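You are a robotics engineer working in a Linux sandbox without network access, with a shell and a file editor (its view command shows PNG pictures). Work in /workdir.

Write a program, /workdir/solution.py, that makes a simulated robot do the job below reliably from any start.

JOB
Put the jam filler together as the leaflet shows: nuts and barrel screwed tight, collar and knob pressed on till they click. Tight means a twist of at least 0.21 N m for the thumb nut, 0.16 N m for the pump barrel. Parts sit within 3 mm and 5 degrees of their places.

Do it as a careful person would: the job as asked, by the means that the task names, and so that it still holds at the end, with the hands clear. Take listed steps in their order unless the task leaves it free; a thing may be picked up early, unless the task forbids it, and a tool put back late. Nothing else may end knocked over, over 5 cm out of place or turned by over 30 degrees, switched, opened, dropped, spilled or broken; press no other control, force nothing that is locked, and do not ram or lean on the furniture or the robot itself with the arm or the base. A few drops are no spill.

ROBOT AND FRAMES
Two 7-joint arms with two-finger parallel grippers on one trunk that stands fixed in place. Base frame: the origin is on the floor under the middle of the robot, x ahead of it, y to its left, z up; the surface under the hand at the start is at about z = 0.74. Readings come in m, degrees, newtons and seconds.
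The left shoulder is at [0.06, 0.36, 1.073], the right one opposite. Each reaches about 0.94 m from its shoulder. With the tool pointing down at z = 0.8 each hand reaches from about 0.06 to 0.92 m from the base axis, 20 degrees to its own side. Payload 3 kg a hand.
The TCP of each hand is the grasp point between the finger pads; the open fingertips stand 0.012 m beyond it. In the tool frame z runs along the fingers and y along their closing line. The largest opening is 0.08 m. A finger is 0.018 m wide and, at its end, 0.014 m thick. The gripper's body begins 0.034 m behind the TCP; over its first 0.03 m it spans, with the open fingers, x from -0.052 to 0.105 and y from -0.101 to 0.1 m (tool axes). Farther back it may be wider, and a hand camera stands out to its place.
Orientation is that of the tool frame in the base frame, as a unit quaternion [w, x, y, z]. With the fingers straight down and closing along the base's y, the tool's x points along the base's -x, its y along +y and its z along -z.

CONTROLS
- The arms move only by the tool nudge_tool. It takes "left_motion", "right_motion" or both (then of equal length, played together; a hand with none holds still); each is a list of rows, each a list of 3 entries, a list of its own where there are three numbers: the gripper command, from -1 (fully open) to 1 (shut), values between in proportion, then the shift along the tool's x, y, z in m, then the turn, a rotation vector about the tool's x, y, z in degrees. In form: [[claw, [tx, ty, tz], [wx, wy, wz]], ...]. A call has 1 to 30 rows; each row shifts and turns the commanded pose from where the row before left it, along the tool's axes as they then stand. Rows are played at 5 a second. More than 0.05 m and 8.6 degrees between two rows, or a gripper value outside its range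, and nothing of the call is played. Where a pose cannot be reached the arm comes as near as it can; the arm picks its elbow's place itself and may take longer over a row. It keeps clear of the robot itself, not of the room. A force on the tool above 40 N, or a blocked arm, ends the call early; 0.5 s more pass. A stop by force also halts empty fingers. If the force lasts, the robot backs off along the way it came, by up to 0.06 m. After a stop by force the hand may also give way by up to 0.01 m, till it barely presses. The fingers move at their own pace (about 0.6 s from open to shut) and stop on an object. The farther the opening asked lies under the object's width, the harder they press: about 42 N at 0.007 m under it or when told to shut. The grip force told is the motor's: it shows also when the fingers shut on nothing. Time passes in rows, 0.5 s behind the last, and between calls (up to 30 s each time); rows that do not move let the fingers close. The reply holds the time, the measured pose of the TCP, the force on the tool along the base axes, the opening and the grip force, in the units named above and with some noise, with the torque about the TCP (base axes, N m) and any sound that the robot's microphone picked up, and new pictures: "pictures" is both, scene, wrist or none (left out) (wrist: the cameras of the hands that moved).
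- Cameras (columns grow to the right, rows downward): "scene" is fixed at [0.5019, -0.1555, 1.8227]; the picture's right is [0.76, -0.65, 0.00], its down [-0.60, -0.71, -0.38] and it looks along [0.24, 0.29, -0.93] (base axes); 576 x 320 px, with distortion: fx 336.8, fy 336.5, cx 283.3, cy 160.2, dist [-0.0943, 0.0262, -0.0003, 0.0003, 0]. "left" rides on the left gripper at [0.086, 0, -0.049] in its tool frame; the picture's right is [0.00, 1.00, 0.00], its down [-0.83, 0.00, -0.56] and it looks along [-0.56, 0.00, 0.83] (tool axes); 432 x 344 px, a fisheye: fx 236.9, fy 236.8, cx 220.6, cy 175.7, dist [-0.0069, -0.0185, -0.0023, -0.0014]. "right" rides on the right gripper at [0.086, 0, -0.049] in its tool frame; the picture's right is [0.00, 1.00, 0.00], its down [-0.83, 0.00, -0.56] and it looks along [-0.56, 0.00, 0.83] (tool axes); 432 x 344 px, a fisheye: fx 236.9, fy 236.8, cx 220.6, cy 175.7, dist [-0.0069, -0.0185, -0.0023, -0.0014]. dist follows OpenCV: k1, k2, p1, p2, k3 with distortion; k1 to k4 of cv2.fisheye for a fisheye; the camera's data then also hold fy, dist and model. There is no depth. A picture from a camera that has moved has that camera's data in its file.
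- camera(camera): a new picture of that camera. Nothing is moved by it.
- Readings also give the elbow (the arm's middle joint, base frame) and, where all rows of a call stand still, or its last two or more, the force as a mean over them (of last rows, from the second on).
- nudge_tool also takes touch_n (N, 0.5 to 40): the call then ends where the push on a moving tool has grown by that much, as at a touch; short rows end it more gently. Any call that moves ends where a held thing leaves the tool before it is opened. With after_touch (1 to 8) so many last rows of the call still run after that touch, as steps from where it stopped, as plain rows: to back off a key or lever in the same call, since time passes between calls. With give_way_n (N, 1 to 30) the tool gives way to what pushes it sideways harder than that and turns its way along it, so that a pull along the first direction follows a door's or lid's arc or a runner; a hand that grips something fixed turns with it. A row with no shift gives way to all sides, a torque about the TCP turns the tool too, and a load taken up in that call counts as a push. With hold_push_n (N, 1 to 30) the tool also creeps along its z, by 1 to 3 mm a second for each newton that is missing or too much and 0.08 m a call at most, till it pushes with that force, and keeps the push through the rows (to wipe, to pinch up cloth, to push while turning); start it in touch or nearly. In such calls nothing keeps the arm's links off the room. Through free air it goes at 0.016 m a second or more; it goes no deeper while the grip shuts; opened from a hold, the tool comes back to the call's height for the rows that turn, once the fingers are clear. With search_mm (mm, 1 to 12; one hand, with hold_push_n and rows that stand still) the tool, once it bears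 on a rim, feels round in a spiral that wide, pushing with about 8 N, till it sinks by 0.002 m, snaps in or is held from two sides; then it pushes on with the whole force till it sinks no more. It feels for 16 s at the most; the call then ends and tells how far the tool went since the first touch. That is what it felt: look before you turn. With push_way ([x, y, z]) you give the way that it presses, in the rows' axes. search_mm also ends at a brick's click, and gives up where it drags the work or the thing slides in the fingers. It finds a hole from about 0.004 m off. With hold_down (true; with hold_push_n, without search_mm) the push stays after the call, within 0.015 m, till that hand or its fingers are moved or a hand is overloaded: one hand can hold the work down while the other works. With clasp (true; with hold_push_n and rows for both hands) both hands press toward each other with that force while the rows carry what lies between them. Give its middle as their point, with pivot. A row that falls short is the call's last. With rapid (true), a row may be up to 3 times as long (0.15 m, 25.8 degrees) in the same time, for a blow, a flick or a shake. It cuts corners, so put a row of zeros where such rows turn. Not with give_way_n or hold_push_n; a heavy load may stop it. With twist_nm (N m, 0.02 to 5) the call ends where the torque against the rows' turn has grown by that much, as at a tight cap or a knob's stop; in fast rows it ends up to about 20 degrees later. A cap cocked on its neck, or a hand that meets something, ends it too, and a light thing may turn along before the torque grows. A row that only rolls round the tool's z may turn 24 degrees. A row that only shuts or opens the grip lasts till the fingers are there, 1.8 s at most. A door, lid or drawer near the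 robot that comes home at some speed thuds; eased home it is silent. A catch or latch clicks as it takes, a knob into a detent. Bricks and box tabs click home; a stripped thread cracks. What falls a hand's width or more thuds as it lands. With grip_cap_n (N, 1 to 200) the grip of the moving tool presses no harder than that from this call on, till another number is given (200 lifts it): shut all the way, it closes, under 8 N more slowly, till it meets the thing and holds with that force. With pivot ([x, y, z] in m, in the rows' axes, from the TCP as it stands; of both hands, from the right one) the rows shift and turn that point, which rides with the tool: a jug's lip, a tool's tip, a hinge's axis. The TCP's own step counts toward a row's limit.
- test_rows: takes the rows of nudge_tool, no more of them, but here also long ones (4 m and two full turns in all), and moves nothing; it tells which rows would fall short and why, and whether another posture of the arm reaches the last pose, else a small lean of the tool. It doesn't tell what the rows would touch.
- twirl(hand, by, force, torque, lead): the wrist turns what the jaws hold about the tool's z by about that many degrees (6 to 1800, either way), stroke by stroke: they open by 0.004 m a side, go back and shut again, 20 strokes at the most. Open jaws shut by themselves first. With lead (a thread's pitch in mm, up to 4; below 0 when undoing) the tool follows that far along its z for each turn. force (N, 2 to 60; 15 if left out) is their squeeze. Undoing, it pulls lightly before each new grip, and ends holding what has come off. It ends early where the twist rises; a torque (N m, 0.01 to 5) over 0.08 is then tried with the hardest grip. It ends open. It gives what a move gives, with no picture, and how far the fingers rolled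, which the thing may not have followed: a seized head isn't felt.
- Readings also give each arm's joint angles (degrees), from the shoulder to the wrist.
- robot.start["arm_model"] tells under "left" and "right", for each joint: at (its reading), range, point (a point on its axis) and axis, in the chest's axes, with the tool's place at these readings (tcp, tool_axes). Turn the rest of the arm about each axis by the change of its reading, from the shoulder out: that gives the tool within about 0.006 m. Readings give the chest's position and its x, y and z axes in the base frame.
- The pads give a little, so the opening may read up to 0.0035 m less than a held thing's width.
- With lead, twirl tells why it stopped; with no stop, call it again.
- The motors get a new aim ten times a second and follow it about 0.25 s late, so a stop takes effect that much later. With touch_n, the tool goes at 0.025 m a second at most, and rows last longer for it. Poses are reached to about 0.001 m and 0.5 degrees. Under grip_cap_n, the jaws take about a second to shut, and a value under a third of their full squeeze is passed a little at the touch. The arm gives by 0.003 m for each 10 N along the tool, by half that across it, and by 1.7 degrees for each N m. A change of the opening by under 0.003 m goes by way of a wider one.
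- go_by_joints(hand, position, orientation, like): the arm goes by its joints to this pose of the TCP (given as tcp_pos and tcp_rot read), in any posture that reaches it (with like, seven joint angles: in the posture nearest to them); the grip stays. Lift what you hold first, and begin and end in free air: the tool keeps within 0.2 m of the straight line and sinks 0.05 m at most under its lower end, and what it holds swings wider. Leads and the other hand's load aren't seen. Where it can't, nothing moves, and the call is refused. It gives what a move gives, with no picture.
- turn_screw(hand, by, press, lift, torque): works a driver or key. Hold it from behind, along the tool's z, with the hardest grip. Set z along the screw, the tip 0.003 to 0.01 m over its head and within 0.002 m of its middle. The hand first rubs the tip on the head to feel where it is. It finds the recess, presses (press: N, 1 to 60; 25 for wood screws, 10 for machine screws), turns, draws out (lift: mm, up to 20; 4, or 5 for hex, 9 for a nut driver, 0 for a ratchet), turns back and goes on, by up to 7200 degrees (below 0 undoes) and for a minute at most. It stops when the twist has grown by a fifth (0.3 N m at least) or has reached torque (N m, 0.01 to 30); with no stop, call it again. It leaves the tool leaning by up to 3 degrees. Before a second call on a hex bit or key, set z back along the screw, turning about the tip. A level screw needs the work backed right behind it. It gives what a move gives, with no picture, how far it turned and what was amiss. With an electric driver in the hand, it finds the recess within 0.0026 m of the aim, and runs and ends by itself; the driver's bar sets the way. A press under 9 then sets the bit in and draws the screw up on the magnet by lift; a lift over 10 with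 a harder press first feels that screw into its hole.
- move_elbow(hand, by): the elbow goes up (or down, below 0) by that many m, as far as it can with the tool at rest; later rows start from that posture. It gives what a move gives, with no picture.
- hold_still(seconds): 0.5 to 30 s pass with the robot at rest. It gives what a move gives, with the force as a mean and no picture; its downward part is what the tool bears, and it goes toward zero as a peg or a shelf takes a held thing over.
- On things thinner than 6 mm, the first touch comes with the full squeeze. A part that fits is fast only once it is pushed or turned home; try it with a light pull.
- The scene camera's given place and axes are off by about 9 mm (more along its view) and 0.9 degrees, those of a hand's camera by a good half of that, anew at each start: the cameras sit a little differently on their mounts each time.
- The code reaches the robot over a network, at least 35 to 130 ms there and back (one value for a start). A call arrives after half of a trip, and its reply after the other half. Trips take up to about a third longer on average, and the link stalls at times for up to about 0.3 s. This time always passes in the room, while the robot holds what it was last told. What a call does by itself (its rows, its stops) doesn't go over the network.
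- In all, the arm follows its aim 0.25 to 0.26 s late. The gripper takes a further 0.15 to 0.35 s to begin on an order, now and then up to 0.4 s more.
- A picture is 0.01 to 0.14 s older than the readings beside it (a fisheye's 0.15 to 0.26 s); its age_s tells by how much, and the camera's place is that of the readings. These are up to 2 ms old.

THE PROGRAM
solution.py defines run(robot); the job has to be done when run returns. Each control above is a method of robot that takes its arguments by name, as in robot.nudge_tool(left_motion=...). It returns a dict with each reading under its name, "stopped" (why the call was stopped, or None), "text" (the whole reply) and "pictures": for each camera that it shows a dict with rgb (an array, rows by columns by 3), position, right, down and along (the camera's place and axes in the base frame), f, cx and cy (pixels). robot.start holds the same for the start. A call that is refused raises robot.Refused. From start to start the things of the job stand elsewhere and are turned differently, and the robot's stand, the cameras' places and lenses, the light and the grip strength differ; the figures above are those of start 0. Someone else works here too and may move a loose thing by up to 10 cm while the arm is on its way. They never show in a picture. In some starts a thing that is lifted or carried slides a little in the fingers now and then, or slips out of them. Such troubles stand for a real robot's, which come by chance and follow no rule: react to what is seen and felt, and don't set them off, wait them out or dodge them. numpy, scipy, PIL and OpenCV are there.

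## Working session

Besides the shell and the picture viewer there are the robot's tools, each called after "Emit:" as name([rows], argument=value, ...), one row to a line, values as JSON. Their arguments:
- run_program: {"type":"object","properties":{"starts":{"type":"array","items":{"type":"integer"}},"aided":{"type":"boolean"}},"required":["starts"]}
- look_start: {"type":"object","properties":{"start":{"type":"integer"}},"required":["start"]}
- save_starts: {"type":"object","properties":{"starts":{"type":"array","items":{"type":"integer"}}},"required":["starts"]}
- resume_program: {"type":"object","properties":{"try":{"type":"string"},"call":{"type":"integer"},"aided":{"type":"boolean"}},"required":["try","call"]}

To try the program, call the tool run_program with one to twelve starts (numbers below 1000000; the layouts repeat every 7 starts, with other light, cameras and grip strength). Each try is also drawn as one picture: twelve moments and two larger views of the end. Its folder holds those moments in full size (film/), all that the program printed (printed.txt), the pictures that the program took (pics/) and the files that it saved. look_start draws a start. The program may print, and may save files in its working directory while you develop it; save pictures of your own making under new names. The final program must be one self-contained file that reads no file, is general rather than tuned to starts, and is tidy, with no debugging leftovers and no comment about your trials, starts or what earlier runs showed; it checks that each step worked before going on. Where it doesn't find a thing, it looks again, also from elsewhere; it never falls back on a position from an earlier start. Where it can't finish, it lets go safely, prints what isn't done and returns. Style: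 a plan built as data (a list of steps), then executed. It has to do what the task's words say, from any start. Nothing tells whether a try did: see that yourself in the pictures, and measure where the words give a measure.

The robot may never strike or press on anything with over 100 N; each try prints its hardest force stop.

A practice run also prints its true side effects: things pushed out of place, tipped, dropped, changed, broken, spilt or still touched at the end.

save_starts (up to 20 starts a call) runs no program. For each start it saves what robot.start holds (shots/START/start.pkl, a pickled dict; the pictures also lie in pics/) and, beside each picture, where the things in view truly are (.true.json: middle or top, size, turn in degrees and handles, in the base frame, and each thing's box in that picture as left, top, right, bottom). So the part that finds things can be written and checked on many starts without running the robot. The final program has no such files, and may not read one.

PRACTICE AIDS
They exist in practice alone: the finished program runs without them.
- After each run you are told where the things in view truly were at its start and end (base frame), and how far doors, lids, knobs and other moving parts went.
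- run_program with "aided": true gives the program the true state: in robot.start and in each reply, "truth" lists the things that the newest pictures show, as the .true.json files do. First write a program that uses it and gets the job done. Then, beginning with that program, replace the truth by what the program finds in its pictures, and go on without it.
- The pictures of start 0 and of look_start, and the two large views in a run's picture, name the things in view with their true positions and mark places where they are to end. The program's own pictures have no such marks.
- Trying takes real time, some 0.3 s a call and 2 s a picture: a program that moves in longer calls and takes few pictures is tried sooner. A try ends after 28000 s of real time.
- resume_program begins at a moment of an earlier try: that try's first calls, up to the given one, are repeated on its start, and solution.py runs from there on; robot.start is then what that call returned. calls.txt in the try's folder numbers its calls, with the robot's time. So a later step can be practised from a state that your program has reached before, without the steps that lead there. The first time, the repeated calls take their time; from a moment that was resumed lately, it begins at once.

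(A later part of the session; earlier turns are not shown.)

```bash
cd /workdir && cat src/c_motion.py && cat src/e_handling.py | head -330
```

```text
# ---------------------------------------------------------------- arms

def split(pose, near):
    """A tool's axes as a yaw (the one nearest to a given yaw) and a lean off the vertical."""
    lean = swing(-UP, pose[:3, 2])
    upright = turn(lean).T @ pose[:3, :3] @ FINGERS_DOWN
    return wrap(bearing(upright[:, 0]), near), lean


def apart(first, second):
    return length(first[:3, 3] - second[:3, 3])


class Arm:
    """One arm: its latest readings, its reach and the ways to move it."""

    LONGEST, WRIST_BEHIND, WRIST_ASIDE, FOREARM_RADIUS = 0.719, 0.207, 0.088, 0.048
    CAMERA_PLACE, CAMERA_SIGHT = np.array([0.086, 0, -0.049]), unit(np.array([-0.56, 0, 0.83]))

    def __init__(self, robot, side):
        self.robot, self.side = robot, side
        self.outward = 1 if side == "left" else -1
        self.shoulder = np.add(robot.start["chest position"], robot.start["arm_model"][side]["point"][0])
        self.rest = frame(self.shoulder + (0.33, 0.1 * self.outward, -0.03), FINGERS_DOWN)
        self.posture = list(robot.start[f"{side}_joint angles"])
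        self.mount = np.eye(4)
        self.load = None
        self.claw = -1.0
        self.heard = []
        self.read(robot.start)

    def read(self, reply):
        w, x, y, z = reply[f"{self.side}_tcp_rot"]
        self.pose = frame(reply[f"{self.side}_tcp_pos"], Rotation.from_quat([x, y, z, w]).as_matrix())
        self.joints = reply[f"{self.side}_joint angles"]
        self.yaw = split(self.pose, self.facing(self.pose[:3, 3]) + self.outward * self.joints[-1])[0]
        self.force = np.array(reply[f"{self.side}_force"], float)
        self.moment = np.array(reply[f"{self.side}_moment"], float)
        self.opening = reply[f"{self.side}_grip_width"]
        self.stopped = reply["stopped"]
        self.heard += re.findall(r"\w+", " ".join(re.findall(r"heard: (.*)", reply["text"])))

    @property
    def fingers(self):
        return fingers(round(max(self.opening, 0) / MM))

    @property
    def holding(self):
        return self.load is not None and self.opening > MM

    @property
    def contorted(self):
        """Whether the upper arm has swung far back, into a posture that leaves the shoulder little travel."""
        return self.joints[1] < -65

    def facing(self, point):
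        return bearing(point - self.shoulder)

    def yaw_for(self, pose):
        """A pose's yaw as the wrist would have to wind to it."""
        return split(pose, self.facing(pose[:3, 3]) - 45 * self.outward)[0]

    def winding(self, pose):
        return self.outward * (self.yaw_for(pose) - self.facing(pose[:3, 3]))

    def wrist(self, pose):
        """Where the forearm ends when the tool is at a pose."""
        along = pose[:3, 2]
        behind = pose[:3, 3] - self.WRIST_BEHIND * along
        aside = self.shoulder - behind - ((self.shoulder - behind) @ along) * along
        return behind + self.WRIST_ASIDE / length(aside) * aside

    def slack(self, pose):
        """How much of the arm's length is to spare at a pose."""
        return self.LONGEST - length(self.wrist(pose) - self.shoulder)

    def forearm_room(self, pose, cloud):
        """How near the forearm would come to a cloud if the arm were stretched."""
        wrist = self.wrist(pose)
        back, near = unit(self.shoulder - wrist), cloud[cloud[:, 2] > wrist[2] - 0.08] - wrist
        off = near - np.outer(np.maximum(near @ back, 0), back)
        return float(np.linalg.norm(off, axis=1).min(initial=0.1)) - self.FOREARM_RADIUS

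    def within_reach(self, pose, spare=2 * MM):
        """The pose, drawn towards the shoulder if it is too far out."""
        for _ in range(4):
            pose = shifted(pose, heading(self.facing(pose[:3, 3])) * min(0.0, self.slack(pose) - spare))
        return pose

    def vantage(self, target, distance, winding=0.0, lean=0.0):
        """A pose whose camera looks at a point, with the fingers raised outwards by lean."""
        facing = self.facing(target)
        axes = turn(-lean * heading(facing + 90)) @ tool_axes(facing + self.outward * winding)
        place = target - axes @ (distance * self.CAMERA_SIGHT + self.CAMERA_PLACE)
        return self.within_reach(frame(place, axes), 0.01)

    def line(self, start, end, step=0.04):
        """Poses from start to end that are at most one row apart."""
        yaw, lean = split(start, self.yaw)
        to_yaw, to_lean = split(end, yaw)
        if abs(to_yaw - yaw) > 15:
            to_yaw = self.yaw_for(end)
        count = int(max(apart(start, end) / step, (abs(to_yaw - yaw) + length(to_lean - lean)) / 8)) + 1
        return [frame(start[:3, 3] + share * (end - start)[:3, 3],
                      turn(lean + share * (to_lean - lean)) @ tool_axes(yaw + share * (to_yaw - yaw)))
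                for share in np.arange(1, count + 1) / count]

    def call(self, control, **arguments):
        self.read(getattr(self.robot, control)(**arguments))

    def play(self, poses, **options):
        """Takes the tool through these poses; it ends early where a call is stopped."""
        steps = [inverse(before) @ after for before, after in zip([self.pose] + poses, poses)]
        rows = [[self.claw, step[:3, 3].tolist(), turn_of(step).tolist()] for step in steps]
        for first in range(0, len(rows), 30):
            self.call("nudge_tool", **{f"{self.side}_motion": rows[first:first + 30]}, **options)
            if self.stopped:
                break

    def follow(self, poses, **options):
        """Plays poses through free air and checks that the tool arrived."""
        self.play(poses, **options)
        if not self.stopped and apart(self.pose, poses[-1]) > 0.005:
            nearest = int(np.argmin([apart(self.pose, pose) for pose in poses]))
            self.play(self.line(self.pose, poses[nearest], 0.01) + poses[nearest + 1:], **options)
        if self.stopped or apart(self.pose, poses[-1]) > 0.012:
            raise Setback(f"the {self.side} hand did not arrive ({self.stopped or 'out of reach'})")

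    def move(self, pose, step=0.04, **options):
        self.follow(self.line(self.pose, pose, step), **options)

    def straighten(self):
        """Takes up the posture of the start again, with the tool ending where it is."""
        x, y, z, w = Rotation.from_matrix(self.pose[:3, :3]).as_quat().tolist()
        self.call("go_by_joints", hand=self.side, position=self.pose[:3, 3].tolist(), orientation=[w, x, y, z],
                  like=self.posture)

    def settle(self, pose, tolerance=0.5 * MM, tries=5):
        """Corrects what the joints' friction leaves of a move."""
        for attempt in range(tries):
            error = inverse(self.pose) @ pose
            shift, lean = error[:3, 3], turn_of(error)
            if length(shift) < tolerance and length(lean) < 0.7:
                break
            share = 0.7 if attempt else 1.0
            self.move(self.pose @ frame(share * shift, turn(share * lean * min(1, length(lean)))), 0.01)

    def feel(self, pose, force, step=1.5 * MM):
        """Moves slowly towards a pose and tells whether a touch ended the move."""
        self.play(self.line(self.pose, pose, step), touch_n=force)
        return bool(self.stopped)

    def roll(self, angle, rows, **options):
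        """Turns the tool about its own axis, clockwise as seen from the wrist."""
        motion = [[self.claw, [0, 0, 0], [0, 0, angle / rows]]] * rows
        self.call("nudge_tool", **{f"{self.side}_motion": motion}, **options)

    def push(self, way, force, rows=5, **options):
        """Presses along a direction with a steady force."""
        self.roll(0, rows, hold_push_n=force, push_way=(way @ self.pose[:3, :3]).tolist(), **options)

    def grip(self, opening):
        """Sets the fingers; at 0 they shut with all their force."""
        self.claw = float(np.clip(1 - opening / 0.04, -1, 1))
        self.play([self.pose])

    def pause(self, seconds=0.5):
        self.call("hold_still", seconds=seconds)

    def look(self):
        self.pause()
        return Picture(self.robot.camera(camera=self.side)["pictures"][self.side], self)


# ---------------------------------------------------------------- handling things

@dataclass(frozen=True)
class Grip:
    """Where the pads' middle goes on a thing, its width there and the play of the open fingers (mm).

    At a pitch of 0 the fingers come from the thing's top, at 180 from its foot. A grip
    with an aside is on a rim: one finger goes inside, so it has to come along the axis.
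    """
    point: tuple
    width: float
    play: float = 9
    spins: tuple = (0,)
    pitches: tuple = tuple(range(-140, 141, 10))
    asides: tuple = (0,)
    depth: float = 3
    rolls: tuple = (0,)

    @property
    def opening(self):
        return round(self.width + 2 * self.play)

    @cached_property
    def holds(self):
        """The tool poses, in the thing's frame, that make this grip."""
        turns = [tool_axes(spin, pitch) @ turn(UP * roll) for spin, pitch, roll in product(self.spins, self.pitches, self.rolls)]
        return [frame((self.point + axes @ (0, aside, -self.depth)) * MM, axes) for axes, aside in product(turns, self.asides)]

    def entry(self, pose):
        """The direction from which the fingers come to a thing at a pose."""
        return pose[:3, 2] if any(self.asides) else UP


ALL_ROUND = tuple(range(0, 360, 15))
SPINS = np.array([frame(axes=turn(UP * spin)) for spin in ALL_ROUND])
FROM_FOOT, SIDEWAYS = tuple(range(90, 271, 10)), tuple(range(50, 131, 10))
GRIPS = {
    "block": [Grip((0, 0, 19), 48, 11, spins=(0, 180), pitches=(0,)),
              Grip((0, 0, 13), 48, 11, spins=(0, 180), pitches=(160, 180, 200)),
              Grip((0, -15, 16), 31.7, 11, spins=(90,), pitches=(90,), rolls=(-90, 90))],
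    "nut": [Grip((0, 0, 11), 28), Grip((0, 0, 12), 28, depth=5), Grip((0, 0, 10), 28, pitches=FROM_FOOT, depth=9)],
    "nozzle": [Grip((0, 0, 31), 18.4, 7), Grip((0, 0, 29), 18.4, 7, depth=7.5),
               Grip((0, 0, 6), 11.6, 5, pitches=SIDEWAYS, depth=7.5)],
    "barrel": [Grip((0, 0, 60), 27.8), Grip((0, 0, 35), 35.6), Grip((0, 0, 13), 27.8, pitches=FROM_FOOT)],
    "piston": [Grip((0, 0, 98), 7.9), Grip((0, 0, 14), 19.6, 7, pitches=FROM_FOOT, depth=7.5),
               *[Grip((0, 0, z), 7.9, 6, pitches=SIDEWAYS, depth=9) for z in (50, 75, 103)]],
    "collar": [Grip((0, 0, 13), 36.8), Grip((0, 0, 6), 36.8, pitches=FROM_FOOT, depth=5)],
    "knob": [Grip((0, 0, 23), 37), Grip((0, 0, 5), 16.6, pitches=FROM_FOOT, depth=4)],
    "cage": [Grip((0, 0, 29), 27.4), Grip((0, 0, 7), 27.4, pitches=FROM_FOOT)],
    "ball": [Grip((0, 0, 9), 18, 6, depth=7.5)],
    "hopper": [Grip((0, 0, 88), 3.2, 8, pitches=(0, 10, 20, -20), asides=(-46.4, 46.4)),
               Grip((2.5, 0, 91), 5.7, 8, pitches=(30, 40), asides=(-45.2, 45.2)),
               Grip((0, 0, 10), 35.4, pitches=FROM_FOOT)],
    "lid": [Grip((0, 0, 27), 23)],
}
NEVER = -np.inf
MEETING = np.array([0.62, 0, TABLE + 0.28])
VIEWPOINTS = ((0, 0), (-80, 15), (60, 15))


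def sweep(shape, poses, every=3):
    return np.vstack([apply(pose, shape.skin[::every]) for pose in poses])


def slid(pose, by):
    """The poses, 5 mm apart, that a thing passes on a straight way."""
    return [shifted(pose, by * share) for share in np.linspace(0, 1, int(length(by) / (5 * MM)) + 2)]


def spins_of(thing):
    """The turns about its own axis that leave a thing as it is."""
    return SPINS[:1] if thing.kind in ("base", "block", "board") else SPINS


def drawn_back(tool, by):
    return tool @ frame((0, 0, -by))


class Worker:
    """Both arms at work on the scene."""

    def __init__(self, robot):
        self.arms = self.left, self.right = Arm(robot, "left"), Arm(robot, "right")
        self.scene = Scene()
        self.reserved = np.zeros((0, 3))
        self.tried = Counter()
        self.waiting = []

    def other(self, arm):
        return self.left if arm is self.right else self.right

    # ------------------------------------------------------------ getting about

    @staticmethod
    def room(arm, pose, cloud, floor=TABLE):
        """How near a hand, its forearm and its load come to a cloud or to a height."""
        shapes = [(HAND, pose), (arm.fingers, pose)] + ([(arm.load.shape, pose @ arm.load.offset)] if arm.load else [])
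        return min(arm.forearm_room(pose, cloud),
                   *[min(clearance(shape, at, cloud), lowest(shape, at) - floor) for shape, at in shapes])

    def route(self, arm, goal):
        """Poses that lead to a goal over what lies between; a load goes slowly and no higher than need be."""
        cloud = self.scene.cloud(arm.load)
        step, climb = (0.018, 0.016) if arm.load else (0.036, 0.022)
        floor = TABLE + (0.008 if arm.load else 0.033 if apart(arm.pose, goal) < 0.08 else 0.088)
        level = [arm.pose] + arm.line(arm.pose, shifted(goal, UP * (arm.pose - goal)[2, 3]), step)
        rows = np.arange(len(level))
        slopes = climb * np.maximum(np.abs(rows[:, None] - rows) - 1, 0)
        needed = np.full(len(level), min(arm.pose[2, 3], goal[2, 3]))
        needed[[0, -1]] = arm.pose[2, 3], goal[2, 3]
        while needed.max() < 1.17:
            heights = (needed - slopes).max(1)
            across = [arm.within_reach(shifted(pose, UP * (height - pose[2, 3])), 6 * MM)
                      for pose, height in zip(level, heights)]
            blocked = np.array([self.room(arm, pose, cloud, floor) < 0.012 for pose in across])
            if not blocked.any():
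                up = arm.line(arm.pose, shifted(level[0], UP * (heights[0] - level[0][2, 3])), climb)
                down = arm.line(shifted(goal, UP * (heights[-1] - goal[2, 3])), goal, climb)
                ends = [[arm.within_reach(pose, MM) for pose in leg] for leg in (up, down)]
                return ends[0] + across[1:] + ends[1]
            needed[blocked] = heights[blocked] + 0.012
        raise Setback("there is no clear way for the hand")

    def withdraw(self, arm):
        if apart(arm.pose, arm.rest) > 0.03:
            arm.follow(self.route(arm, arm.rest))
        if arm.contorted:
            arm.straighten()

    def travel(self, arm, goal):
        self.withdraw(self.other(arm))
        if arm.contorted:
            self.withdraw(arm)
        arm.follow(self.route(arm, goal))

    def with_room(self, arm, pose):
        """The pose, raised as far as is needed to leave room round the hand."""
        cloud = self.scene.cloud(arm.load)
        while self.room(arm, pose, cloud) < 0.015:
            pose = arm.within_reach(shifted(pose, 0.01 * UP), 0.01)
        return pose

    def view(self, arm, target, distance, winding=0.0, lean=0.0):
        self.travel(arm, self.with_room(arm, arm.vantage(target, distance, winding, lean)))
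        return arm.look()

    def views(self, target, distance):
        """Pictures of a place from three sides, by the nearer hand unless one is loaded."""
        arm = max(self.arms, key=lambda arm: (arm.load is not None, -length(target - arm.shoulder)))
        return [self.view(arm, target, distance, *viewpoint) for viewpoint in VIEWPOINTS]

    def locate(self, thing):
        """Looks for a lost thing, first round where it was last seen and then all along the counter."""
        scene = self.scene
        last = ground(apply(thing.last_pose, thing.shape.middle))
        along = [np.array([scene.front + x, y, TABLE]) for x, y in product((0.09, 0.28), (0.62, 0.38, 0.14, -0.08, -0.3))]
        best = 0.0, None
        for target in [last] + sorted(along, key=lambda target: length(target - last)):
            pictures = self.views(target, 0.27)
            trace("LOST", thing.name, pictures[0].number, target, [(t['centre'], t['yaw'], t['tilt']) for t in DEV['truth'] if KIND.get(t['name']) == thing.kind])  #DEV
            scene.refresh(pictures)
            if thing.kind not in RESTS:
                if scene.find(thing, pictures):
                    return
                continue
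            for place in scene.suspects(thing, pictures, target):
                close = self.views(place, 0.15 + thing.shape.radius)
                best = max([best] + scene.hunt(thing, close, place, 0.035), key=first)
                trace("CLOSE", thing.name, close[0].number, place, best[0])  #DEV
                if best[0] > 0.75:
                    break
            if best[0] > 0.75:
                break
        merit, pose = best
        if merit < 0.48:
            raise Setback(f"the {thing.name} is nowhere to be seen")
        if thing.kind != "block":
            pose = frame(pose[:3, 3], attitude(bearing(pose[:3, 2]) + 90, tilt_of(pose)))
        log("LOCATED", thing, pose, merit, pictures[0])  #DEV
        thing.found(pose, merit)

    # ------------------------------------------------------------ choosing a hold

    @staticmethod
    def ease(arm, tool, widths, clouds=None, leeway=0.0, entry=UP):
        """How much room and reach a hand has on coming down to a pose; NEVER if too little.

        The clouds are the things around and the thing itself; without them only the counter counts.
        """
        lean, askew = 180 - tilt_of(tool), abs(tool[2, 1])
        if lean > 52 + 4 * leeway / MM or askew > 0.25:
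            return NEVER
        winding, slack = arm.winding(tool), min(arm.slack(tool), arm.slack(shifted(tool, 0.04 * entry)))
        if not -180 < winding < 95 or slack < 4 * MM - leeway:
            return NEVER
        if clouds and arm.forearm_room(tool, clouds[0]) < -leeway:
            return NEVER
        shut, wide = (fingers(round(width)) for width in widths)
        body, tips = lowest(HAND, tool) - TABLE, lowest(wide, tool) - TABLE
        for out, rise in ((0, 0), (0.015, 0), (0.03, 0), (0.045, 0.005), (0.045, 0.035)):
            pose = shifted(tool, out * entry + rise * UP)
            if clouds:
                body = min(body, *[clearance(HAND, pose, cloud) for cloud in clouds])
                tips = min(tips, *[clearance(shape, pose, clouds[0], 5 * MM) for shape in (wide, shut)[:1 if out else 2]])
            if body < 4 * MM - leeway or tips < 0.7 * MM - leeway:
                return NEVER
        room = (min(body, 0.015) + min(tips, 0.004) + min(slack, 0.012) / 2) / MM
        return room - 0.1 * lean - 10 * askew - 0.015 * abs(winding)

    def easiest(self, arm, thing, pose, hold, widths, cloud, leeway=0.0, entry=UP):
        """The ease and pose of the best way to have this hold on a thing at a pose."""
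        clouds = cloud, apply(pose, thing.shape.skin)
        hopes = [(self.ease(arm, tool, widths, None, leeway, entry), tool) for tool in pose @ spins_of(thing) @ hold]
        best = NEVER, None
        for hope, tool in sorted(hopes, key=first, reverse=True):
            if hope > best[0] + 0.3:
                best = max(best, (self.ease(arm, tool, widths, clouds, leeway, entry), tool), key=first)
        return best

    def ways(self, thing, pose, grips, ignored=(), among=None):
        """The ease and tool pose of every arm, grip and hold that works on a thing at a pose."""
        cloud = self.scene.cloud(thing, *ignored)
        cloud = cloud[within(cloud, pose[None, :3, 3], 0.3)]
        found = {(arm, grip, index): self.easiest(arm, thing, pose, hold, (grip.width, grip.opening), cloud,
                                                  entry=grip.entry(pose))
                 for arm in self.arms for grip in grips for index, hold in enumerate(grip.holds)
                 if among is None or (arm, grip, index) in among}
        return {key: way for key, way in found.items() if way[0] > NEVER}

    def holds(self, thing, start, goal, grips, ignored=()):
        """The joint ease, and the first tool pose, of every arm, grip and hold that works at both of two poses."""
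        here = self.ways(thing, start, grips, ignored)
        there = self.ways(thing, goal, grips, ignored, here)
        return {key: (here[key][0] + ease, here[key][1]) for key, (ease, _) in there.items()}

    def choose(self, thing, goal, grips, ignored=()):
        """The arm, grip and hold that serve best both where a thing is and where it is to go."""
        holds = self.holds(thing, thing.pose, goal, grips, ignored)
        if not holds:
            return None
        key = max(holds, key=lambda key: holds[key][0] - 12 * grips.index(key[1]) - 3 * self.tried[key])
        self.tried[key] += 1
        trace("choose", thing.name, key[0].side, grips.index(key[1]), holds[key][0], round(key[0].winding(holds[key][1])), round(length(split(holds[key][1], 0)[1])))  #DEV
        return key[0], key[1], inverse(thing.pose) @ holds[key][1]

    def make_way(self, thing, goal, grips):
        """Chooses a hold, first putting small things aside if there is none without that."""
        choice = self.choose(thing, goal, grips)
        if choice is None:
            choice = self.choose(thing, goal, grips, self.scene.small())
            if choice is not None:
                self.clear_for(thing, choice[1], [pose @ choice[2] for pose in (thing.pose, goal)])
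        return choice

    def tool_for(self, arm, goal):
        """The best tool pose that has the load at a goal, or None."""
        thing, width = arm.load, arm.opening / MM + 1
        ease, tool = self.easiest(arm, thing, goal, inverse(thing.offset), (width, width + 11),
                                  self.scene.cloud(thing), 2.5 * MM)
        return tool if ease > NEVER else None

    # ------------------------------------------------------------ taking and leaving

    def check(self, thing, *pictures):
        """Measures a resting thing anew; if it has gone, the step has to start over."""
        if not any([self.scene.confirm(thing, picture) for picture in pictures]):
            thing.root.lose()
            raise Setback(f"the {thing.root.name} is not where it was")

    @staticmethod
    def shut_on(arm, thing, grip):
        arm.grip(0)
        if not max(1, grip.width - 4.5) < arm.opening / MM < grip.width + 2:
            raise Setback(f"the fingers missed the {thing.name}")

    def seize(self, arm, thing, grip, hold):
        """Comes down over a thing, looking twice on the way, and shuts the fingers on it."""
        arm.claw, off = 1 - grip.opening * MM / 0.04, 0.045 * grip.entry(thing.pose)
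        self.travel(arm, shifted(thing.pose @ hold, off))
        self.check(thing, arm.look())
        arm.settle(shifted(thing.pose @ hold, off), 3 * MM)
        if arm.feel(thing.pose @ hold, 4, 4 * MM) and apart(arm.pose, thing.pose @ hold) > 3.5 * MM:
            raise Setback(f"the fingers met something on their way to the {thing.name}")
        self.check(thing, arm.look())
        arm.settle(thing.pose @ hold, 0.8 * MM, 3)
        self.shut_on(arm, thing, grip)

    @staticmethod
    def take_up(arm, thing, hold):
        """Notes that a thing now rides in the fingers, which have centred it between them."""
        error = apply(inverse(thing.pose @ hold), arm.pose[:3, 3])
        thing.last_pose = thing.pose
        thing.carrier, thing.offset = arm, frame(-error * (1, 0, 1)) @ inverse(hold)
        arm.load, thing.views, thing.fitted, thing.merit = thing, [], False, 1.0

    def pick(self, thing, arm, grip, hold):
        self.seize(arm, thing, grip, hold)
        self.take_up(arm, thing, hold)

    @staticmethod
    def keep_hold(arm):
        if not arm.holding:
            raise Setback(f"the {arm.load.name} has slipped out of the fingers")

    def deliver(self, arm, tool):
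        """Carries the load to a pose and measures how it sits, for it may have slid or turned on the way."""
        self.travel(arm, arm.within_reach(shifted(tool, 0.03 * UP), 3 * MM))
        above, early = arm.pose, arm.look()
        self.keep_hold(arm)
        arm.move(arm.within_reach(tool, MM), 0.012)
        late = arm.look()
        self.keep_hold(arm)
        thing, tool = arm.load, arm.pose
        pictures = [early.carried(tool @ inverse(above)), late]
        pose, quality = fit(thing.shape, thing.pose, pictures, (1, 0.3, 0.5, 0.3, 0.5, 0.4), tool)
        shifts = np.array(list(product(np.arange(-14, 14.1), [0], np.arange(-8, 22.1)))) * MM @ tool[:3, :3].T
        starts = [scan(thing.shape, spun(thing.pose, pitch, tool[:3, 3], tool[:3, 1]), pictures, shifts)
                  for pitch in (0, -8, 8, -16, 16, -26, 26)]
        for start, _ in starts[:1] + sorted(starts[1:], key=lambda start: -start[1])[:2]:
            trial = fit(thing.shape, start, pictures, (3, 0.3, 3, 0.3, 3, 0.4), tool)
            pose, quality = trial if trial[1] > quality + 0.1 else (pose, quality)
        log("held", thing, pose, quality, late)  #DEV
        if quality < 0.35:
            raise Setback(f"the {thing.name} is not to be seen in the fingers")
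        thing.pose = pose
        return early, late

    @staticmethod
```

```bash
cd /workdir && cat src/e_handling.py | tail -n +331
```

```text
    def let_go(arm, play=6 * MM, way=0.04 * UP):
        """Opens the fingers and takes them away."""
        arm.grip(arm.opening + 2 * play)
        if arm.load:
            arm.load.attach(None)
            arm.load = None
        arm.move(arm.within_reach(shifted(arm.pose, way), MM), 0.012)

    def fetch(self, thing, goal, detours=3):
        """Gets a thing into a hand that can take it to a goal; returns the arm and its pose there."""
        if thing.carrier not in self.arms:
            choice = self.make_way(thing, goal, GRIPS[thing.kind])
            if choice is not None:
                self.pick(thing, *choice)
        arm = thing.carrier
        tool = self.tool_for(arm, goal) if arm in self.arms else None
        if tool is not None:
            return arm, tool
        if not detours:
            raise Setback(f"no hand can take the {thing.name} to its place")
        if arm in self.arms:
            self.set_aside(arm)
        else:
            self.restand(thing, goal)
        return self.fetch(thing, goal, detours - 1)

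    def put_down(self, thing, goal):
        """Takes a thing to another place on the counter."""
        arm, tool = self.fetch(thing, goal, 0)
        self.deliver(arm, shifted(tool, 0.022 * UP))
        tool = shifted(tool, UP * (TABLE - lowest(thing.shape, tool @ thing.offset)))
        arm.feel(shifted(tool, -3 * MM * UP), 2, 2 * MM)
        self.keep_hold(arm)
        self.let_go(arm)
        thing.pose = shifted(goal, (thing.middle - apply(goal, thing.shape.middle)) * (1, 1, 0))

    # ------------------------------------------------------------ making room

    def places(self, thing, near, tilt, swept=(), count=8):
        """Poses on bare parts of the counter, well apart and off the swept clouds; roomy and near ones first."""
        shape, front = thing.shape, self.scene.front
        taken = np.vstack([self.scene.cloud(thing), self.reserved, *swept])
        footprint = apply(rested(shape, np.zeros(3), 0, tilt), shape.corners)[:, :2]
        radius = float(np.linalg.norm(footprint, axis=1).max())
        spots = np.array([(x, y, TABLE) for x in np.arange(front + max(radius + 0.025, 0.05), 0.9, 0.01)
                          for y in np.arange(COUNTER_RIGHT + max(radius, 0.04), COUNTER_LEFT - max(radius, 0.06), 0.01)])
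        room = cKDTree(taken[:, :2]).query(spots[:, :2])[0] - radius
        order = np.argsort(np.linalg.norm(spots - near, axis=1) - 6 * np.minimum(room, 0.05))
        chosen = []
        for spot in spots[order][room[order] > 0.012]:
            if len(chosen) < count and all(length(spot - other) > 0.04 for other in chosen):
                chosen.append(spot)
        yaws = range(0, 360, 45) if tilt % 180 or thing.kind == "block" else (0,)
        return [rested(shape, spot, yaw, tilt) for spot in chosen for yaw in yaws]

    def near_front(self, y):
        return np.array([self.scene.front + 0.1, y, TABLE])

    def on_counter(self, shape, pose):
        x, y, _ = apply(pose, shape.corners).T
        return self.scene.front + 0.015 < x.min() and x.max() < self.scene.front + 0.39 and (
            COUNTER_RIGHT < y.min() and y.max() < COUNTER_LEFT)

    def set_aside(self, arm):
        """Frees a hand by putting its load down, the right way up if that can be done."""
        thing = arm.load
        goals = [thing.last_pose] if thing.kind == "block" else []
        for tilt in RESTS[thing.kind]:
            goals += self.places(thing, ground(thing.middle), tilt)
        lowered = shifted(thing.pose, UP * (TABLE - lowest(thing.shape, thing.pose)))
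        goals += [shifted(lowered, (apply(goal, thing.shape.middle) - thing.middle) * (1, 1, 0)) for goal in goals]
        for goal in goals:
            if self.tool_for(arm, goal) is not None:
                return self.put_down(thing, goal)
        raise Setback(f"there is no room to put the {thing.name} down")

    def spot_aside(self, thing, swept):
        """A pose off a swept cloud that one hold can take a thing to: upright if possible, else as it lies."""
        arm, grips = self.right if thing.name in RACK else self.left, GRIPS[thing.kind]
        start = self.ways(thing, thing.pose, grips, self.scene.small())
        for tilt in (0, min(RESTS[thing.kind], key=lambda tilt: abs(tilt - tilt_of(thing.pose)))):
            goals = [goal for goal in self.places(thing, ground(thing.middle), tilt, [swept], 30)
                     if arm.slack(frame(ground(goal[:3, 3]) + 0.02 * UP, FINGERS_DOWN)) > 0.015]
            for goal in goals[:24]:
                if self.ways(thing, goal, grips, among=start):
                    return goal
        return None

    def put_aside(self, thing, swept):
        """Moves a small thing off a swept cloud; if two things are in each other's way, one is pushed."""
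        goal = None if thing in self.waiting else self.spot_aside(thing, swept)
        if goal is None:
            self.shove(thing)
            raise Setback(f"the {thing.name} could only be pushed aside")
        trace("aside", thing.name, thing.place, goal[:3, 3])  #DEV
        self.waiting.append(thing)
        try:
            self.put_down(thing, goal)
        finally:
            self.waiting.remove(thing)

    def clear_away(self, swept, spared=None, margin=0.012):
        """Puts aside the small things that lie in a swept cloud."""
        for thing in self.scene.small():
            if thing is not spared and clearance(thing.shape, thing.pose, swept, margin) < margin:
                self.put_aside(thing, swept)

    def clear_for(self, thing, grip, tools):
        """Puts aside what is in the way of a hand that comes down to these poses."""
        tools = [shifted(tool, rise * UP) for tool in tools for rise in (0, 0.03)]
        self.clear_away(np.vstack([sweep(shape, tools) for shape in (HAND, fingers(grip.opening))]), thing, 0.005)

    def drag(self, thing, grips, path, result):
        """Slides or rolls a thing along the counter by a handle; the path is that of a thing that follows it exactly."""
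        choice = self.make_way(thing, path[-1], grips)
        if choice is None:
            raise Setback(f"the {thing.name} is out of reach")
        arm, grip, hold = choice
        self.seize(arm, thing, grip, hold)
        arm.play([thing.pose @ inverse(path[0]) @ pose @ inverse(thing.pose) @ arm.pose for pose in path[1:]], touch_n=30)
        self.let_go(arm, 0.012)
        thing.pose, thing.views = result, []
        if tilt_of(result) > 5 or not self.scene.find(thing, [self.view(arm, thing.middle, 0.24)]):
            thing.lose()
            self.locate(thing)

    def shove(self, thing):
        """Draws a thing that no hand can grasp towards open space, with the shut fingertips on its top."""
        shape, cloud = thing.shape, self.scene.cloud(thing)
        skin = apply(thing.pose, shape.skin)
        top = skin[skin[:, 2] > skin[:, 2].max() - 2 * MM].mean(0)
        tools = [frame(top, tool_axes(yaw, lean)) @ frame((0, 0, -0.014))
                 for yaw, lean in product(ALL_ROUND[::2], range(-45, 46, 15))]
        starts = [(self.ease(arm, tool, (0, 0), (cloud,)), arm, tool) for arm, tool in product(self.arms, tools)]
        starts = sorted(starts, key=first, reverse=True)[:8]
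        best = NEVER, None, None, None
        for angle in ALL_ROUND:
            by = 0.05 * heading(angle)
            room = [clearance(shape, shifted(thing.pose, share * by), cloud, 0.04) for share in (0, 0.2, 0.5, 1)]
            if min(room) > min(room[0], 0) - MM and self.on_counter(shape, shifted(thing.pose, by)):
                for ease, arm, tool in starts:
                    ease += min(self.ease(arm, shifted(tool, share * by), (0, 0), (cloud,)) for share in (0.5, 1))
                    pull = 1.5 if arm.slack(frame(top, FINGERS_DOWN)) < 0.012 else 0.2
                    gain = (room[-1] - pull * by @ heading(arm.facing(top))) / MM
                    best = max(best, (ease + gain, arm, tool, by), key=first)
        merit, arm, tool, by = best
        if merit == NEVER:
            raise Setback(f"no hand can get at the {thing.name}")
        trace("shove", thing.name, arm.side, by, round(length(split(tool, 0)[1])))  #DEV
        hold, arm.claw = inverse(thing.pose) @ tool, 0.97
        self.travel(arm, shifted(tool, 0.03 * UP))
        self.check(thing, arm.look())
        arm.settle(shifted(thing.pose @ hold, 0.015 * UP), MM, 2)
        arm.feel(shifted(thing.pose @ hold, -0.012 * UP), 3)
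        arm.play(slid(arm.pose, by)[1:], hold_push_n=12, push_way=(-arm.pose[2, :3]).tolist())
        self.let_go(arm, 0)
        thing.pose = shifted(thing.pose, by)
        thing.lose()
        self.locate(thing)

    # ------------------------------------------------------------ changing the hold

    def restand(self, thing, goal):
        """Puts a thing where, and the way up that, a hand can take it on to its goal; or at least in the open."""
        upright, *others = RESTS[thing.kind]
        others = [tilt for tilt in others if tilt < tilt_of(thing.pose) + 10]
        spot = self.stopover(thing, goal, upright)
        if spot is None and abs(tilt_of(thing.pose) - upright) > 30:
            spot = self.turn_over(thing, upright)
        for then, tilt in [*product([goal], others), *product([None], [upright] + others)]:
            if spot is None:
                spot = self.stopover(thing, then, tilt)
        if spot is None:
            self.shove(thing)
        else:
            self.put_down(thing, spot)

    def stopover(self, thing, goal, tilt):
        """A pose on the counter that one hold can bring a thing to and another take it on from, or None."""
        grips = GRIPS[thing.kind]
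        start = self.ways(thing, thing.pose, grips, self.scene.small()).keys()
        end = start if goal is None else self.ways(thing, goal, grips).keys()
        best, choice = NEVER, None
        for pose in self.places(thing, self.near_front(0), tilt, count=4 if tilt else 12) + self.places(
                thing, self.near_front(0.4), tilt, count=1 if tilt else 3):
            there = self.ways(thing, pose, grips, among=start | end)
            merit = sum(max((there[key][0] for key in side & there.keys()), default=NEVER) for side in (start, end))
            if merit > best:
                best, choice = merit, pose
        trace("stopover", thing.name, tilt, choice is not None and choice[:3, 3], best)  #DEV
        return choice

    def meeting(self, giver, given, taken):
        """The merit and pose of a thing between the hands, with these holds on it, that suit the wrists best."""
        across = unit(given[:3, 2] - taken[:3, 2])
        side = unit(cross(across, given[:3, 1]))
        axes = turn(UP * 90 * (1 + giver.outward)) @ np.array([side, across, cross(side, across)])
        best = NEVER, None
        for roll in ALL_ROUND:
            pose = frame(axes=turn((0, roll, 0)) @ axes)
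            pose = shifted(pose, MEETING - apply(pose, (given + taken)[:3, 3] / 2))
            tools = (giver, pose @ given), (self.other(giver), pose @ taken)
            if all(tool[2, 2] < 0.02 and abs(tool[0, 2]) < 0.3 and -170 < arm.winding(tool) < 130 for arm, tool in tools):
                best = max(best, (-sum(tool[2, 2] + 0.01 * abs(arm.winding(tool)) for arm, tool in tools), pose), key=first)
        return best

    def takeover(self, thing, giver, given, width, offers):
        """The best of the other hand's offers to take a thing that is so held: merit, grip, hold, meeting."""
        steps = (0, 0.015, 0.03, 0.06)
        leaving = [drawn_back(given, by) for by in steps]
        cloud = np.vstack([sweep(HAND, leaving, 2), sweep(fingers(round(width)), [given], 1),
                           sweep(fingers(round(width) + 12), leaving, 1)])
        best = NEVER, None, None, None
        for (arm, grip, index), spin in product(offers, (0, 90, 180, 270)):
            if arm is not giver:
                taken = frame(axes=turn(UP * (bearing(given[:3, 1]) + spin))) @ grip.holds[index]
                coming = [drawn_back(taken, by) for by in steps]
                tips = min(clearance(fingers(round(grip.width)), taken, cloud),
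                           *[clearance(fingers(grip.opening), tool, cloud) for tool in coming])
                body = min(clearance(HAND, tool, cloud) for tool in coming) if tips > 2 * MM else 0
                if body > 6 * MM:
                    comfort, pose = self.meeting(giver, given, taken)
                    merit = (min(tips, 0.006) + body / 2) / MM + comfort + offers[arm, grip, index][0] / 2
                    best = max(best, (merit, grip, taken, pose), key=first)
        return best

    def turn_over(self, thing, tilt):
        """Passes a thing from hand to hand so that it can be put down at a tilt; returns where, or None."""
        grips = GRIPS[thing.kind]
        spots, offers = {}, {}
        for arm in self.arms:
            for spot in self.places(thing, self.near_front(0.1 * arm.outward), tilt):
                found = {key: way for key, way in self.ways(thing, spot, grips).items() if key[0] is arm}
                if len(found) >= 3:
                    spots[arm] = spot
                    offers.update(sorted(found.items(), key=lambda item: -item[1][0])[:6])
                    break
        picks = self.ways(thing, thing.pose, grips) or self.ways(thing, thing.pose, grips, self.scene.small())
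        merits = {key: ease + self.takeover(thing, key[0], inverse(thing.pose) @ tool, key[1].width, offers)[0]
                  for key, (ease, tool) in sorted(picks.items(), key=lambda item: -item[1][0])[:16]}
        if max(merits.values(), default=NEVER) == NEVER:
            return None
        giver, grip, _ = key = max(merits, key=merits.get)
        given = inverse(thing.pose) @ picks[key][1]
        trace("turn over", thing.name, giver.side, grips.index(grip), merits[key], round(length(split(picks[key][1], 0)[1])))  #DEV
        self.clear_for(thing, grip, [picks[key][1]])
        self.pick(thing, giver, grip, given)
        self.deliver(giver, self.takeover(thing, giver, given, grip.width, offers)[3] @ given)
        self.hand_over(giver, *self.takeover(thing, giver, inverse(thing.offset), grip.width, offers)[1:])
        return spots[self.other(giver)]

    def hand_over(self, giver, grip, hold, meeting):
        thing, taker = giver.load, self.other(giver)
        if meeting is None:
            raise Setback(f"the {thing.name} cannot change hands as it is held")
        self.travel(giver, meeting @ inverse(thing.offset))
        taker.claw = 1 - grip.opening * MM / 0.04
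        tool = thing.pose @ hold
        trace("meet", [(a.side, round(a.winding(t)), t[:3, 2].round(2)) for a, t in ((giver, giver.pose), (taker, tool))])  #DEV
        taker.follow(self.route(taker, drawn_back(tool, 0.14)))
        leaver = taker
        try:
            taker.move(drawn_back(tool, 0.04), 0.015)
            taker.settle(drawn_back(tool, 0.04), MM, 2)
            taker.look()  #DEV
            if taker.feel(tool, 4, 4 * MM) or apart(taker.pose, tool) > 5 * MM:
                raise Setback(f"the {taker.side} hand does not get at the {thing.name}")
            taker.settle(tool, 0.8 * MM, 3)
            self.shut_on(taker, thing, grip)
            self.take_up(taker, thing, hold)
            leaver, giver.load = giver, None
        finally:
            self.let_go(leaver, way=-0.14 * leaver.pose[:3, 2])
            self.withdraw(leaver)
```

```bash
cd /workdir && cat lg; G='twirl|SETBACK|step|short' W=230 ./lg 028 81 | head -50
```

```text
#!/bin/bash
# lg run start [from-regex] : brief log ; V=1 for all calls, G=regex to keep
f=$(ls -d /workdir/runs/$(printf %03d $((10#$1)))_start$2)/log.txt
if [ -n "$3" ]; then cmd="sed -n /$3/,\$p"; else cmd=cat; fi
if [ -n "$V" ]; then $cmd $f | grep -v ' found '; else $cmd $f | grep -v ' found \|MARK\|confirm.*q 0.[89]\|confirm.*q 1.0' | awk '!/ #[0-9]+ / || /stopped|sound|click|twirl|search|hold_push|thud|hold_still|twist/'; fi | sed "s/stopped in row \([0-9]*\) ([a-z]* hand): the force on the tool changed by as much as was asked.*/TOUCH\1/; s/ lean \[0\. 0\.\]//; s/'push_way[^]]*\], //; s/, 'push_way[^]]*\]//; s/hold_push_n/hp/; s/the [a-z]* tool went since the first touch/went/; s/stopped in row [0-9]* ([a-z]* hand): it sank and bears again, or is held from two sides/SANK/; s/; the commanded pose is now[^;.]*//;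 s/the twist at the wrist rose to the torque asked for/TWIST/; s/, array([^)]*))/)/; s/\(\.[0-9][0-9]\)[0-9][0-9][0-9][0-9]*/\1/g; s/'//g; s/  */ /g" | grep -E "${G:-.}" | cut -c1-${W:-220}
 236.7 short [np.float64(0.37)]
 269.3 short [np.float64(8.14)]
 345.1 #150 l twirl {by: 1440, force: 15, torque: 0.28, lead: 1.25} [679. 260. 830.5] y125.0 t0.4 F -0.1 -0.3 -0.2 M -0.02 0.0 -0.01 w 42.1 0.1 J -30 43 42 107 -39 46 -202 fingers rolled: 1030.0 strokes: 7
 408.4 #151 l twirl {by: 1440, force: 15, torque: 0.28, lead: 1.25} [678.7 259.9 829.1] y134.5 t0.8 F -0.5 0.5 0.2 M 0.01 0.01 0.0 w 42.0 0.1 J -29 42 41 107 -39 46 -192 fingers rolled: 890.0 strokes: 6
 484.7 #152 l twirl {by: 1440, force: 15, torque: 0.28, lead: 1.25} [678.8 261.1 833.3] y-95.9 t1.1 F -0.4 -0.4 0.2 M 0.01 -0.01 -0.01 w 41.9 0.0 J -8 34 18 109 -18 40 -75 fingers rolled: 831.0 strokes: 7
 488.3 short [np.float64(0.35)]
 570.3 #164 l twirl {by: 1440, force: 15, torque: 0.26, lead: 1.25} [678.4 263.3 828.5] y-8.1 t0.3 F 0.2 0.0 -0.2 M 0.0 -0.01 0.03 w 43.1 0.0 J 6 33 3 110 -3 37 3 fingers rolled: 595.0 strokes: 8
 613.6 #165 l twirl {by: 1440, force: 15, torque: 0.26, lead: 1.25} [677.2 264.5 831.2] y-8.1 t0.1 F 0.3 0.0 -0.3 M 0.02 -0.01 -0.01 w 42.4 0.1 J 6 33 3 110 -3 37 2 fingers rolled: 354.0 strokes: 5 stopped: TWIST
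 617.5 short [np.float64(0.81)]
 624.8 SETBACK the right nut is not where it was
 713.4 short [np.float64(8.39)]
 790.9 #228 l twirl {by: 1440, force: 15, torque: 0.28, lead: 1.25} [721.8 106.3 829.1] y125.2 t0.4 F -0.3 0.0 0.5 M 0.01 0.01 0.02 w 42.2 0.2 J -9 54 39 85 -39 55 -193 fingers rolled: 1030.0 strokes: 7
 853.8 #229 l twirl {by: 1440, force: 15, torque: 0.28, lead: 1.25} [721.5 105.8 827.4] y124.3 t0.6 F -0.5 0.2 0.4 M 0.01 0.01 0.01 w 43.1 0.0 J -9 54 39 85 -40 54 -194 fingers rolled: 900.0 strokes: 6
 890.2 #230 l twirl {by: 1440, force: 15, torque: 0.28, lead: 1.25} [720.9 105.8 827.1] y-124.5 t0.6 F -0.3 1.0 -0.1 M 0.01 -0.02 0.0 w 41.7 0.1 J 4 48 21 87 -21 49 -92 fingers rolled: 246.0 strokes: 4 stopped: TWIST
 893.8 short [np.float64(0.45)]
 934.6 short [np.float64(0.48)]
 969.8 short [np.float64(0.39)]
1037.2 short [np.float64(4.66)]
1131.6 #332 l twirl {by: 1440, force: 15, torque: 0.21, lead: 1.5} [707.4 150. 858.8] y-146.3 t0.6 F 0.4 -0.5 0.6 M -0.01 -0.02 0.05 w 43.8 0.0 J -6 42 29 96 -26 49 -113 fingers rolled: 982.0 strokes: 8 stopped: TWIST
1135.5 short [np.float64(0.50)]
1206.6 short [np.float64(-0.14)]
1254.6 short [np.float64(-0.02)]
1291.0 short [np.float64(-1.79)]
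1329.2 short [np.float64(-0.30)]
1423.1 short [0.0]
1466.0 short [np.float64(0.48)]
1503.1 short [np.float64(0.88)]
1508.2 short [np.float64(-0.45)]
1508.2 short [np.float64(0.59)]
1508.2 short [np.float64(-0.28)]
1508.2 short [np.float64(0.75)]
1508.2 short [np.float64(0.83)]
```

```bash
cd /workdir && W=220 ./lg 028 80 valve.cage | head -50
```

```text
1112.5 ===== 13 valve cage into the blue ring
1114.3 choose cage left 0 43.124 -42 10
1138.2 held cage q 0.74 pic 99 [695.3 226.9 829.2] yaw 127.2 lean [ 1.5 -0.8] d [-0.6 -0.6 -2.5] err [-1. -0.6 0.4] tyaw 10.0 ttilt 1
1146.6 #455 l 18 {touch_n: 4} [697.3 228.9 832.7] y67.1 t11.6 F 0.6 0.3 -0.6 M 0.0 0.0 0.0 w 26.8 38.9 J -3 38 14 102 4 44 72 TOUCH14
1146.6 felt True [0.4805 0.3041 4.2881]
1156.4 #456 l 5 {hp: 8, search_mm: 3} [696.9 227.9 832.4] y67.1 t11.3 F -1.1 -0.3 0.2 M -0.02 0.0 0.01 w 26.8 38.5 J -2 38 13 101 4 45 72 went: [-0.0003, -0.0009, -0.0001] SANK
1156.4 searched [ 0.8616 -0.5942 3.9833]
1162.7 #457 l 5 {hp: 8, search_mm: 3} [695.1 228. 832.4] y67.7 t10.9 F 0.4 -0.5 0.4 M 0.0 -0.02 0.05 w 26.8 38.8 J -1 37 12 103 5 43 73 went: [-0.0018, -0.0001, 0.0001] SANK
1162.7 searched [ 0.3069 -1.6201 3.9627]
1164.6 SETBACK the cage does not go in
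1164.6 ===== 13 valve cage into the blue ring
1172.8 held cage q 0.78 pic 101 [696.9 228.7 827.3] yaw 127.3 lean [-1. 0.4] d [ 0.5 1.3 -4. ] err [ 0. 0. -0.6] tyaw 11.0 ttilt 1
1180.8 #470 l 18 {touch_n: 4} [695.4 228.5 832.4] y67.2 t10.8 F -0.4 0.2 -0.1 M -0.02 0.01 -0.02 w 26.8 39.4 J -1 38 11 102 5 44 72 TOUCH17
1180.8 felt True [-0.6396 0.1087 -0.0398]
1184.3 sound cage q 0.81 pic 102 [695.3 227.8 794. ] yaw -67.7 lean [-0.6 -0.4] d [-0. 0. 0.3] err [ 0.2 -0. 0.1] tyaw 11.0 ttilt 0
1184.3 TRUE valve cage [0.695, 0.228, 0.812] 11.0 0 [0.794, 0.831] [-36.4 -0.1 32. ]
1184.3 short [np.float64(0.28)]
1184.3 ===== 14 valve ball into the cage
1186.2 choose ball right 0 30.045 -118 40
1198.8 confirm ball q 0.77 pic 103 [ 747.4 -168.3 750. ] yaw -90.6 d [ 1.2 -0.6 0. ] err [-0.6 -0.3 0. ] tyaw -91.0 ttilt 0
1215.5 held ball q 0.95 pic 106 [694.2 227.4 853.6] yaw -52.6 lean [-0.1 0.3] d [-0.1 -0.4 0. ] err [-0.8 -0.6 -0.4] tyaw -53.0 ttilt 1
1220.5 felt [ 0.2374 0.2327 19.5813]
1233.7 mouth 0.74
1233.7 short [0.0]
1233.7 ===== 15 hopper over the cage
1235.3 choose hopper right 0 40.513 -9 20
1265.3 held hopper q 0.70 pic 111 [691.5 231.5 849. ] yaw 67.5 lean [1.3 1. ] d [-2. 3.5 -1.1] err [-0.6 0.4 1.1] tyaw -12.0 ttilt 2
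1265.3 confirm base q 0.79 pic 110 [686.1 185.4 740. ] yaw -67.1 d [1. 0.1 0. ] err [1.1 0.4 1.8] tyaw -67.0 ttilt 0
1275.6 #521 r 19 {touch_n: 4} [650.1 232.6 903.6] y83.1 t18.8 F -0.3 -0.8 -0.1 M -0.04 0.03 -0.04 w 3.6 39.0 J 26 64 34 54 -22 52 -34 TOUCH18
1275.6 felt True [-0.5511 0.7841 1.2431]
1279.7 sound hopper q 0.78 pic 112 [695.1 228.4 811.9] yaw -67.0 lean [-0.3 0.3] d [0.1 0.1 0.6] err [-0.7 -0.3 -0. ] tyaw -11.0 ttilt 0
1279.7 TRUE jam hopper [0.696, 0.229, 0.862] -11.0 0 [0.812, 0.912] [-36.9 1.2 82. ]
1279.7 short [np.float64(0.59)]
1279.7 ===== 16 lid onto the hopper
1282.7 choose lid left 0 49.901 -2 0
1307.0 held lid q 0.76 pic 116 [695.3 229.1 931.2] yaw -7.0 lean [ 0.2 -0.5] d [ 0.1 -0.1 0.1] err [-0.9 0.1 -0. ] tyaw -134.0 ttilt 1
1315.3 #545 l 11 {touch_n: 4} [695.9 228.2 933.8] y-7.5 t0.6 F 0.7 -0.2 0.0 M -0.02 -0.09 -0.02 w 22.2 39.3 J 2 27 11 103 -6 52 8 TOUCH10
1315.3 felt True [0.0233 0.7243 0.7717]
1319.2 sound lid q 0.88 pic 117 [694.5 228.5 904.9] yaw -67.3 lean [-0.4 0.1] d [0.1 0.1 1.4] err [-1.5 -0.4 0.7] tyaw -134.0 ttilt 0
1319.2 TRUE hopper lid [0.696, 0.229, 0.921] -134.0 0 [0.904, 0.938] [-36.9 1.2 141. ]
1319.2 short [np.float64(1.35)]
1319.2 ===== 17 look the filler over
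1324.0 sound left nozzle q 0.78 pic 118 [668.7 227. 795.3] yaw -157.3 lean [ 35.7 -85.3] d [0.3 0.1 0. ] err [-0.7 0.3 -0.7] tyaw -68.0 ttilt 93
1324.0 short [np.float64(-0.34)]
1324.0 sound right nozzle q 0.67 pic 118 [703.9 143.9 795.4] yaw -157.3 lean [ 35.7 -85.2] d [0.8 0.3 0.1] err [-0.5 0.2 -0.6] tyaw -68.0 ttilt 93
1324.0 short [np.float64(-0.88)]
1324.0 sound knob q 0.99 pic 118 [722.2 161.3 893.5] yaw -67.3 lean [0.1 0. ] d [-0. -0. -0.5] err [-0.8 0.3 -1.1] tyaw -85.0 ttilt 0
1324.0 short [np.float64(-0.45)]
1324.0 sound hopper q 0.88 pic 118 [694.4 227.8 811.8] yaw -67.3 lean [-0.6 0.1] d [0. 0. 0.5] err [-1.4 -0.7 -0.1] tyaw -11.0 ttilt 0
1324.0 short [np.float64(0.51)]
```

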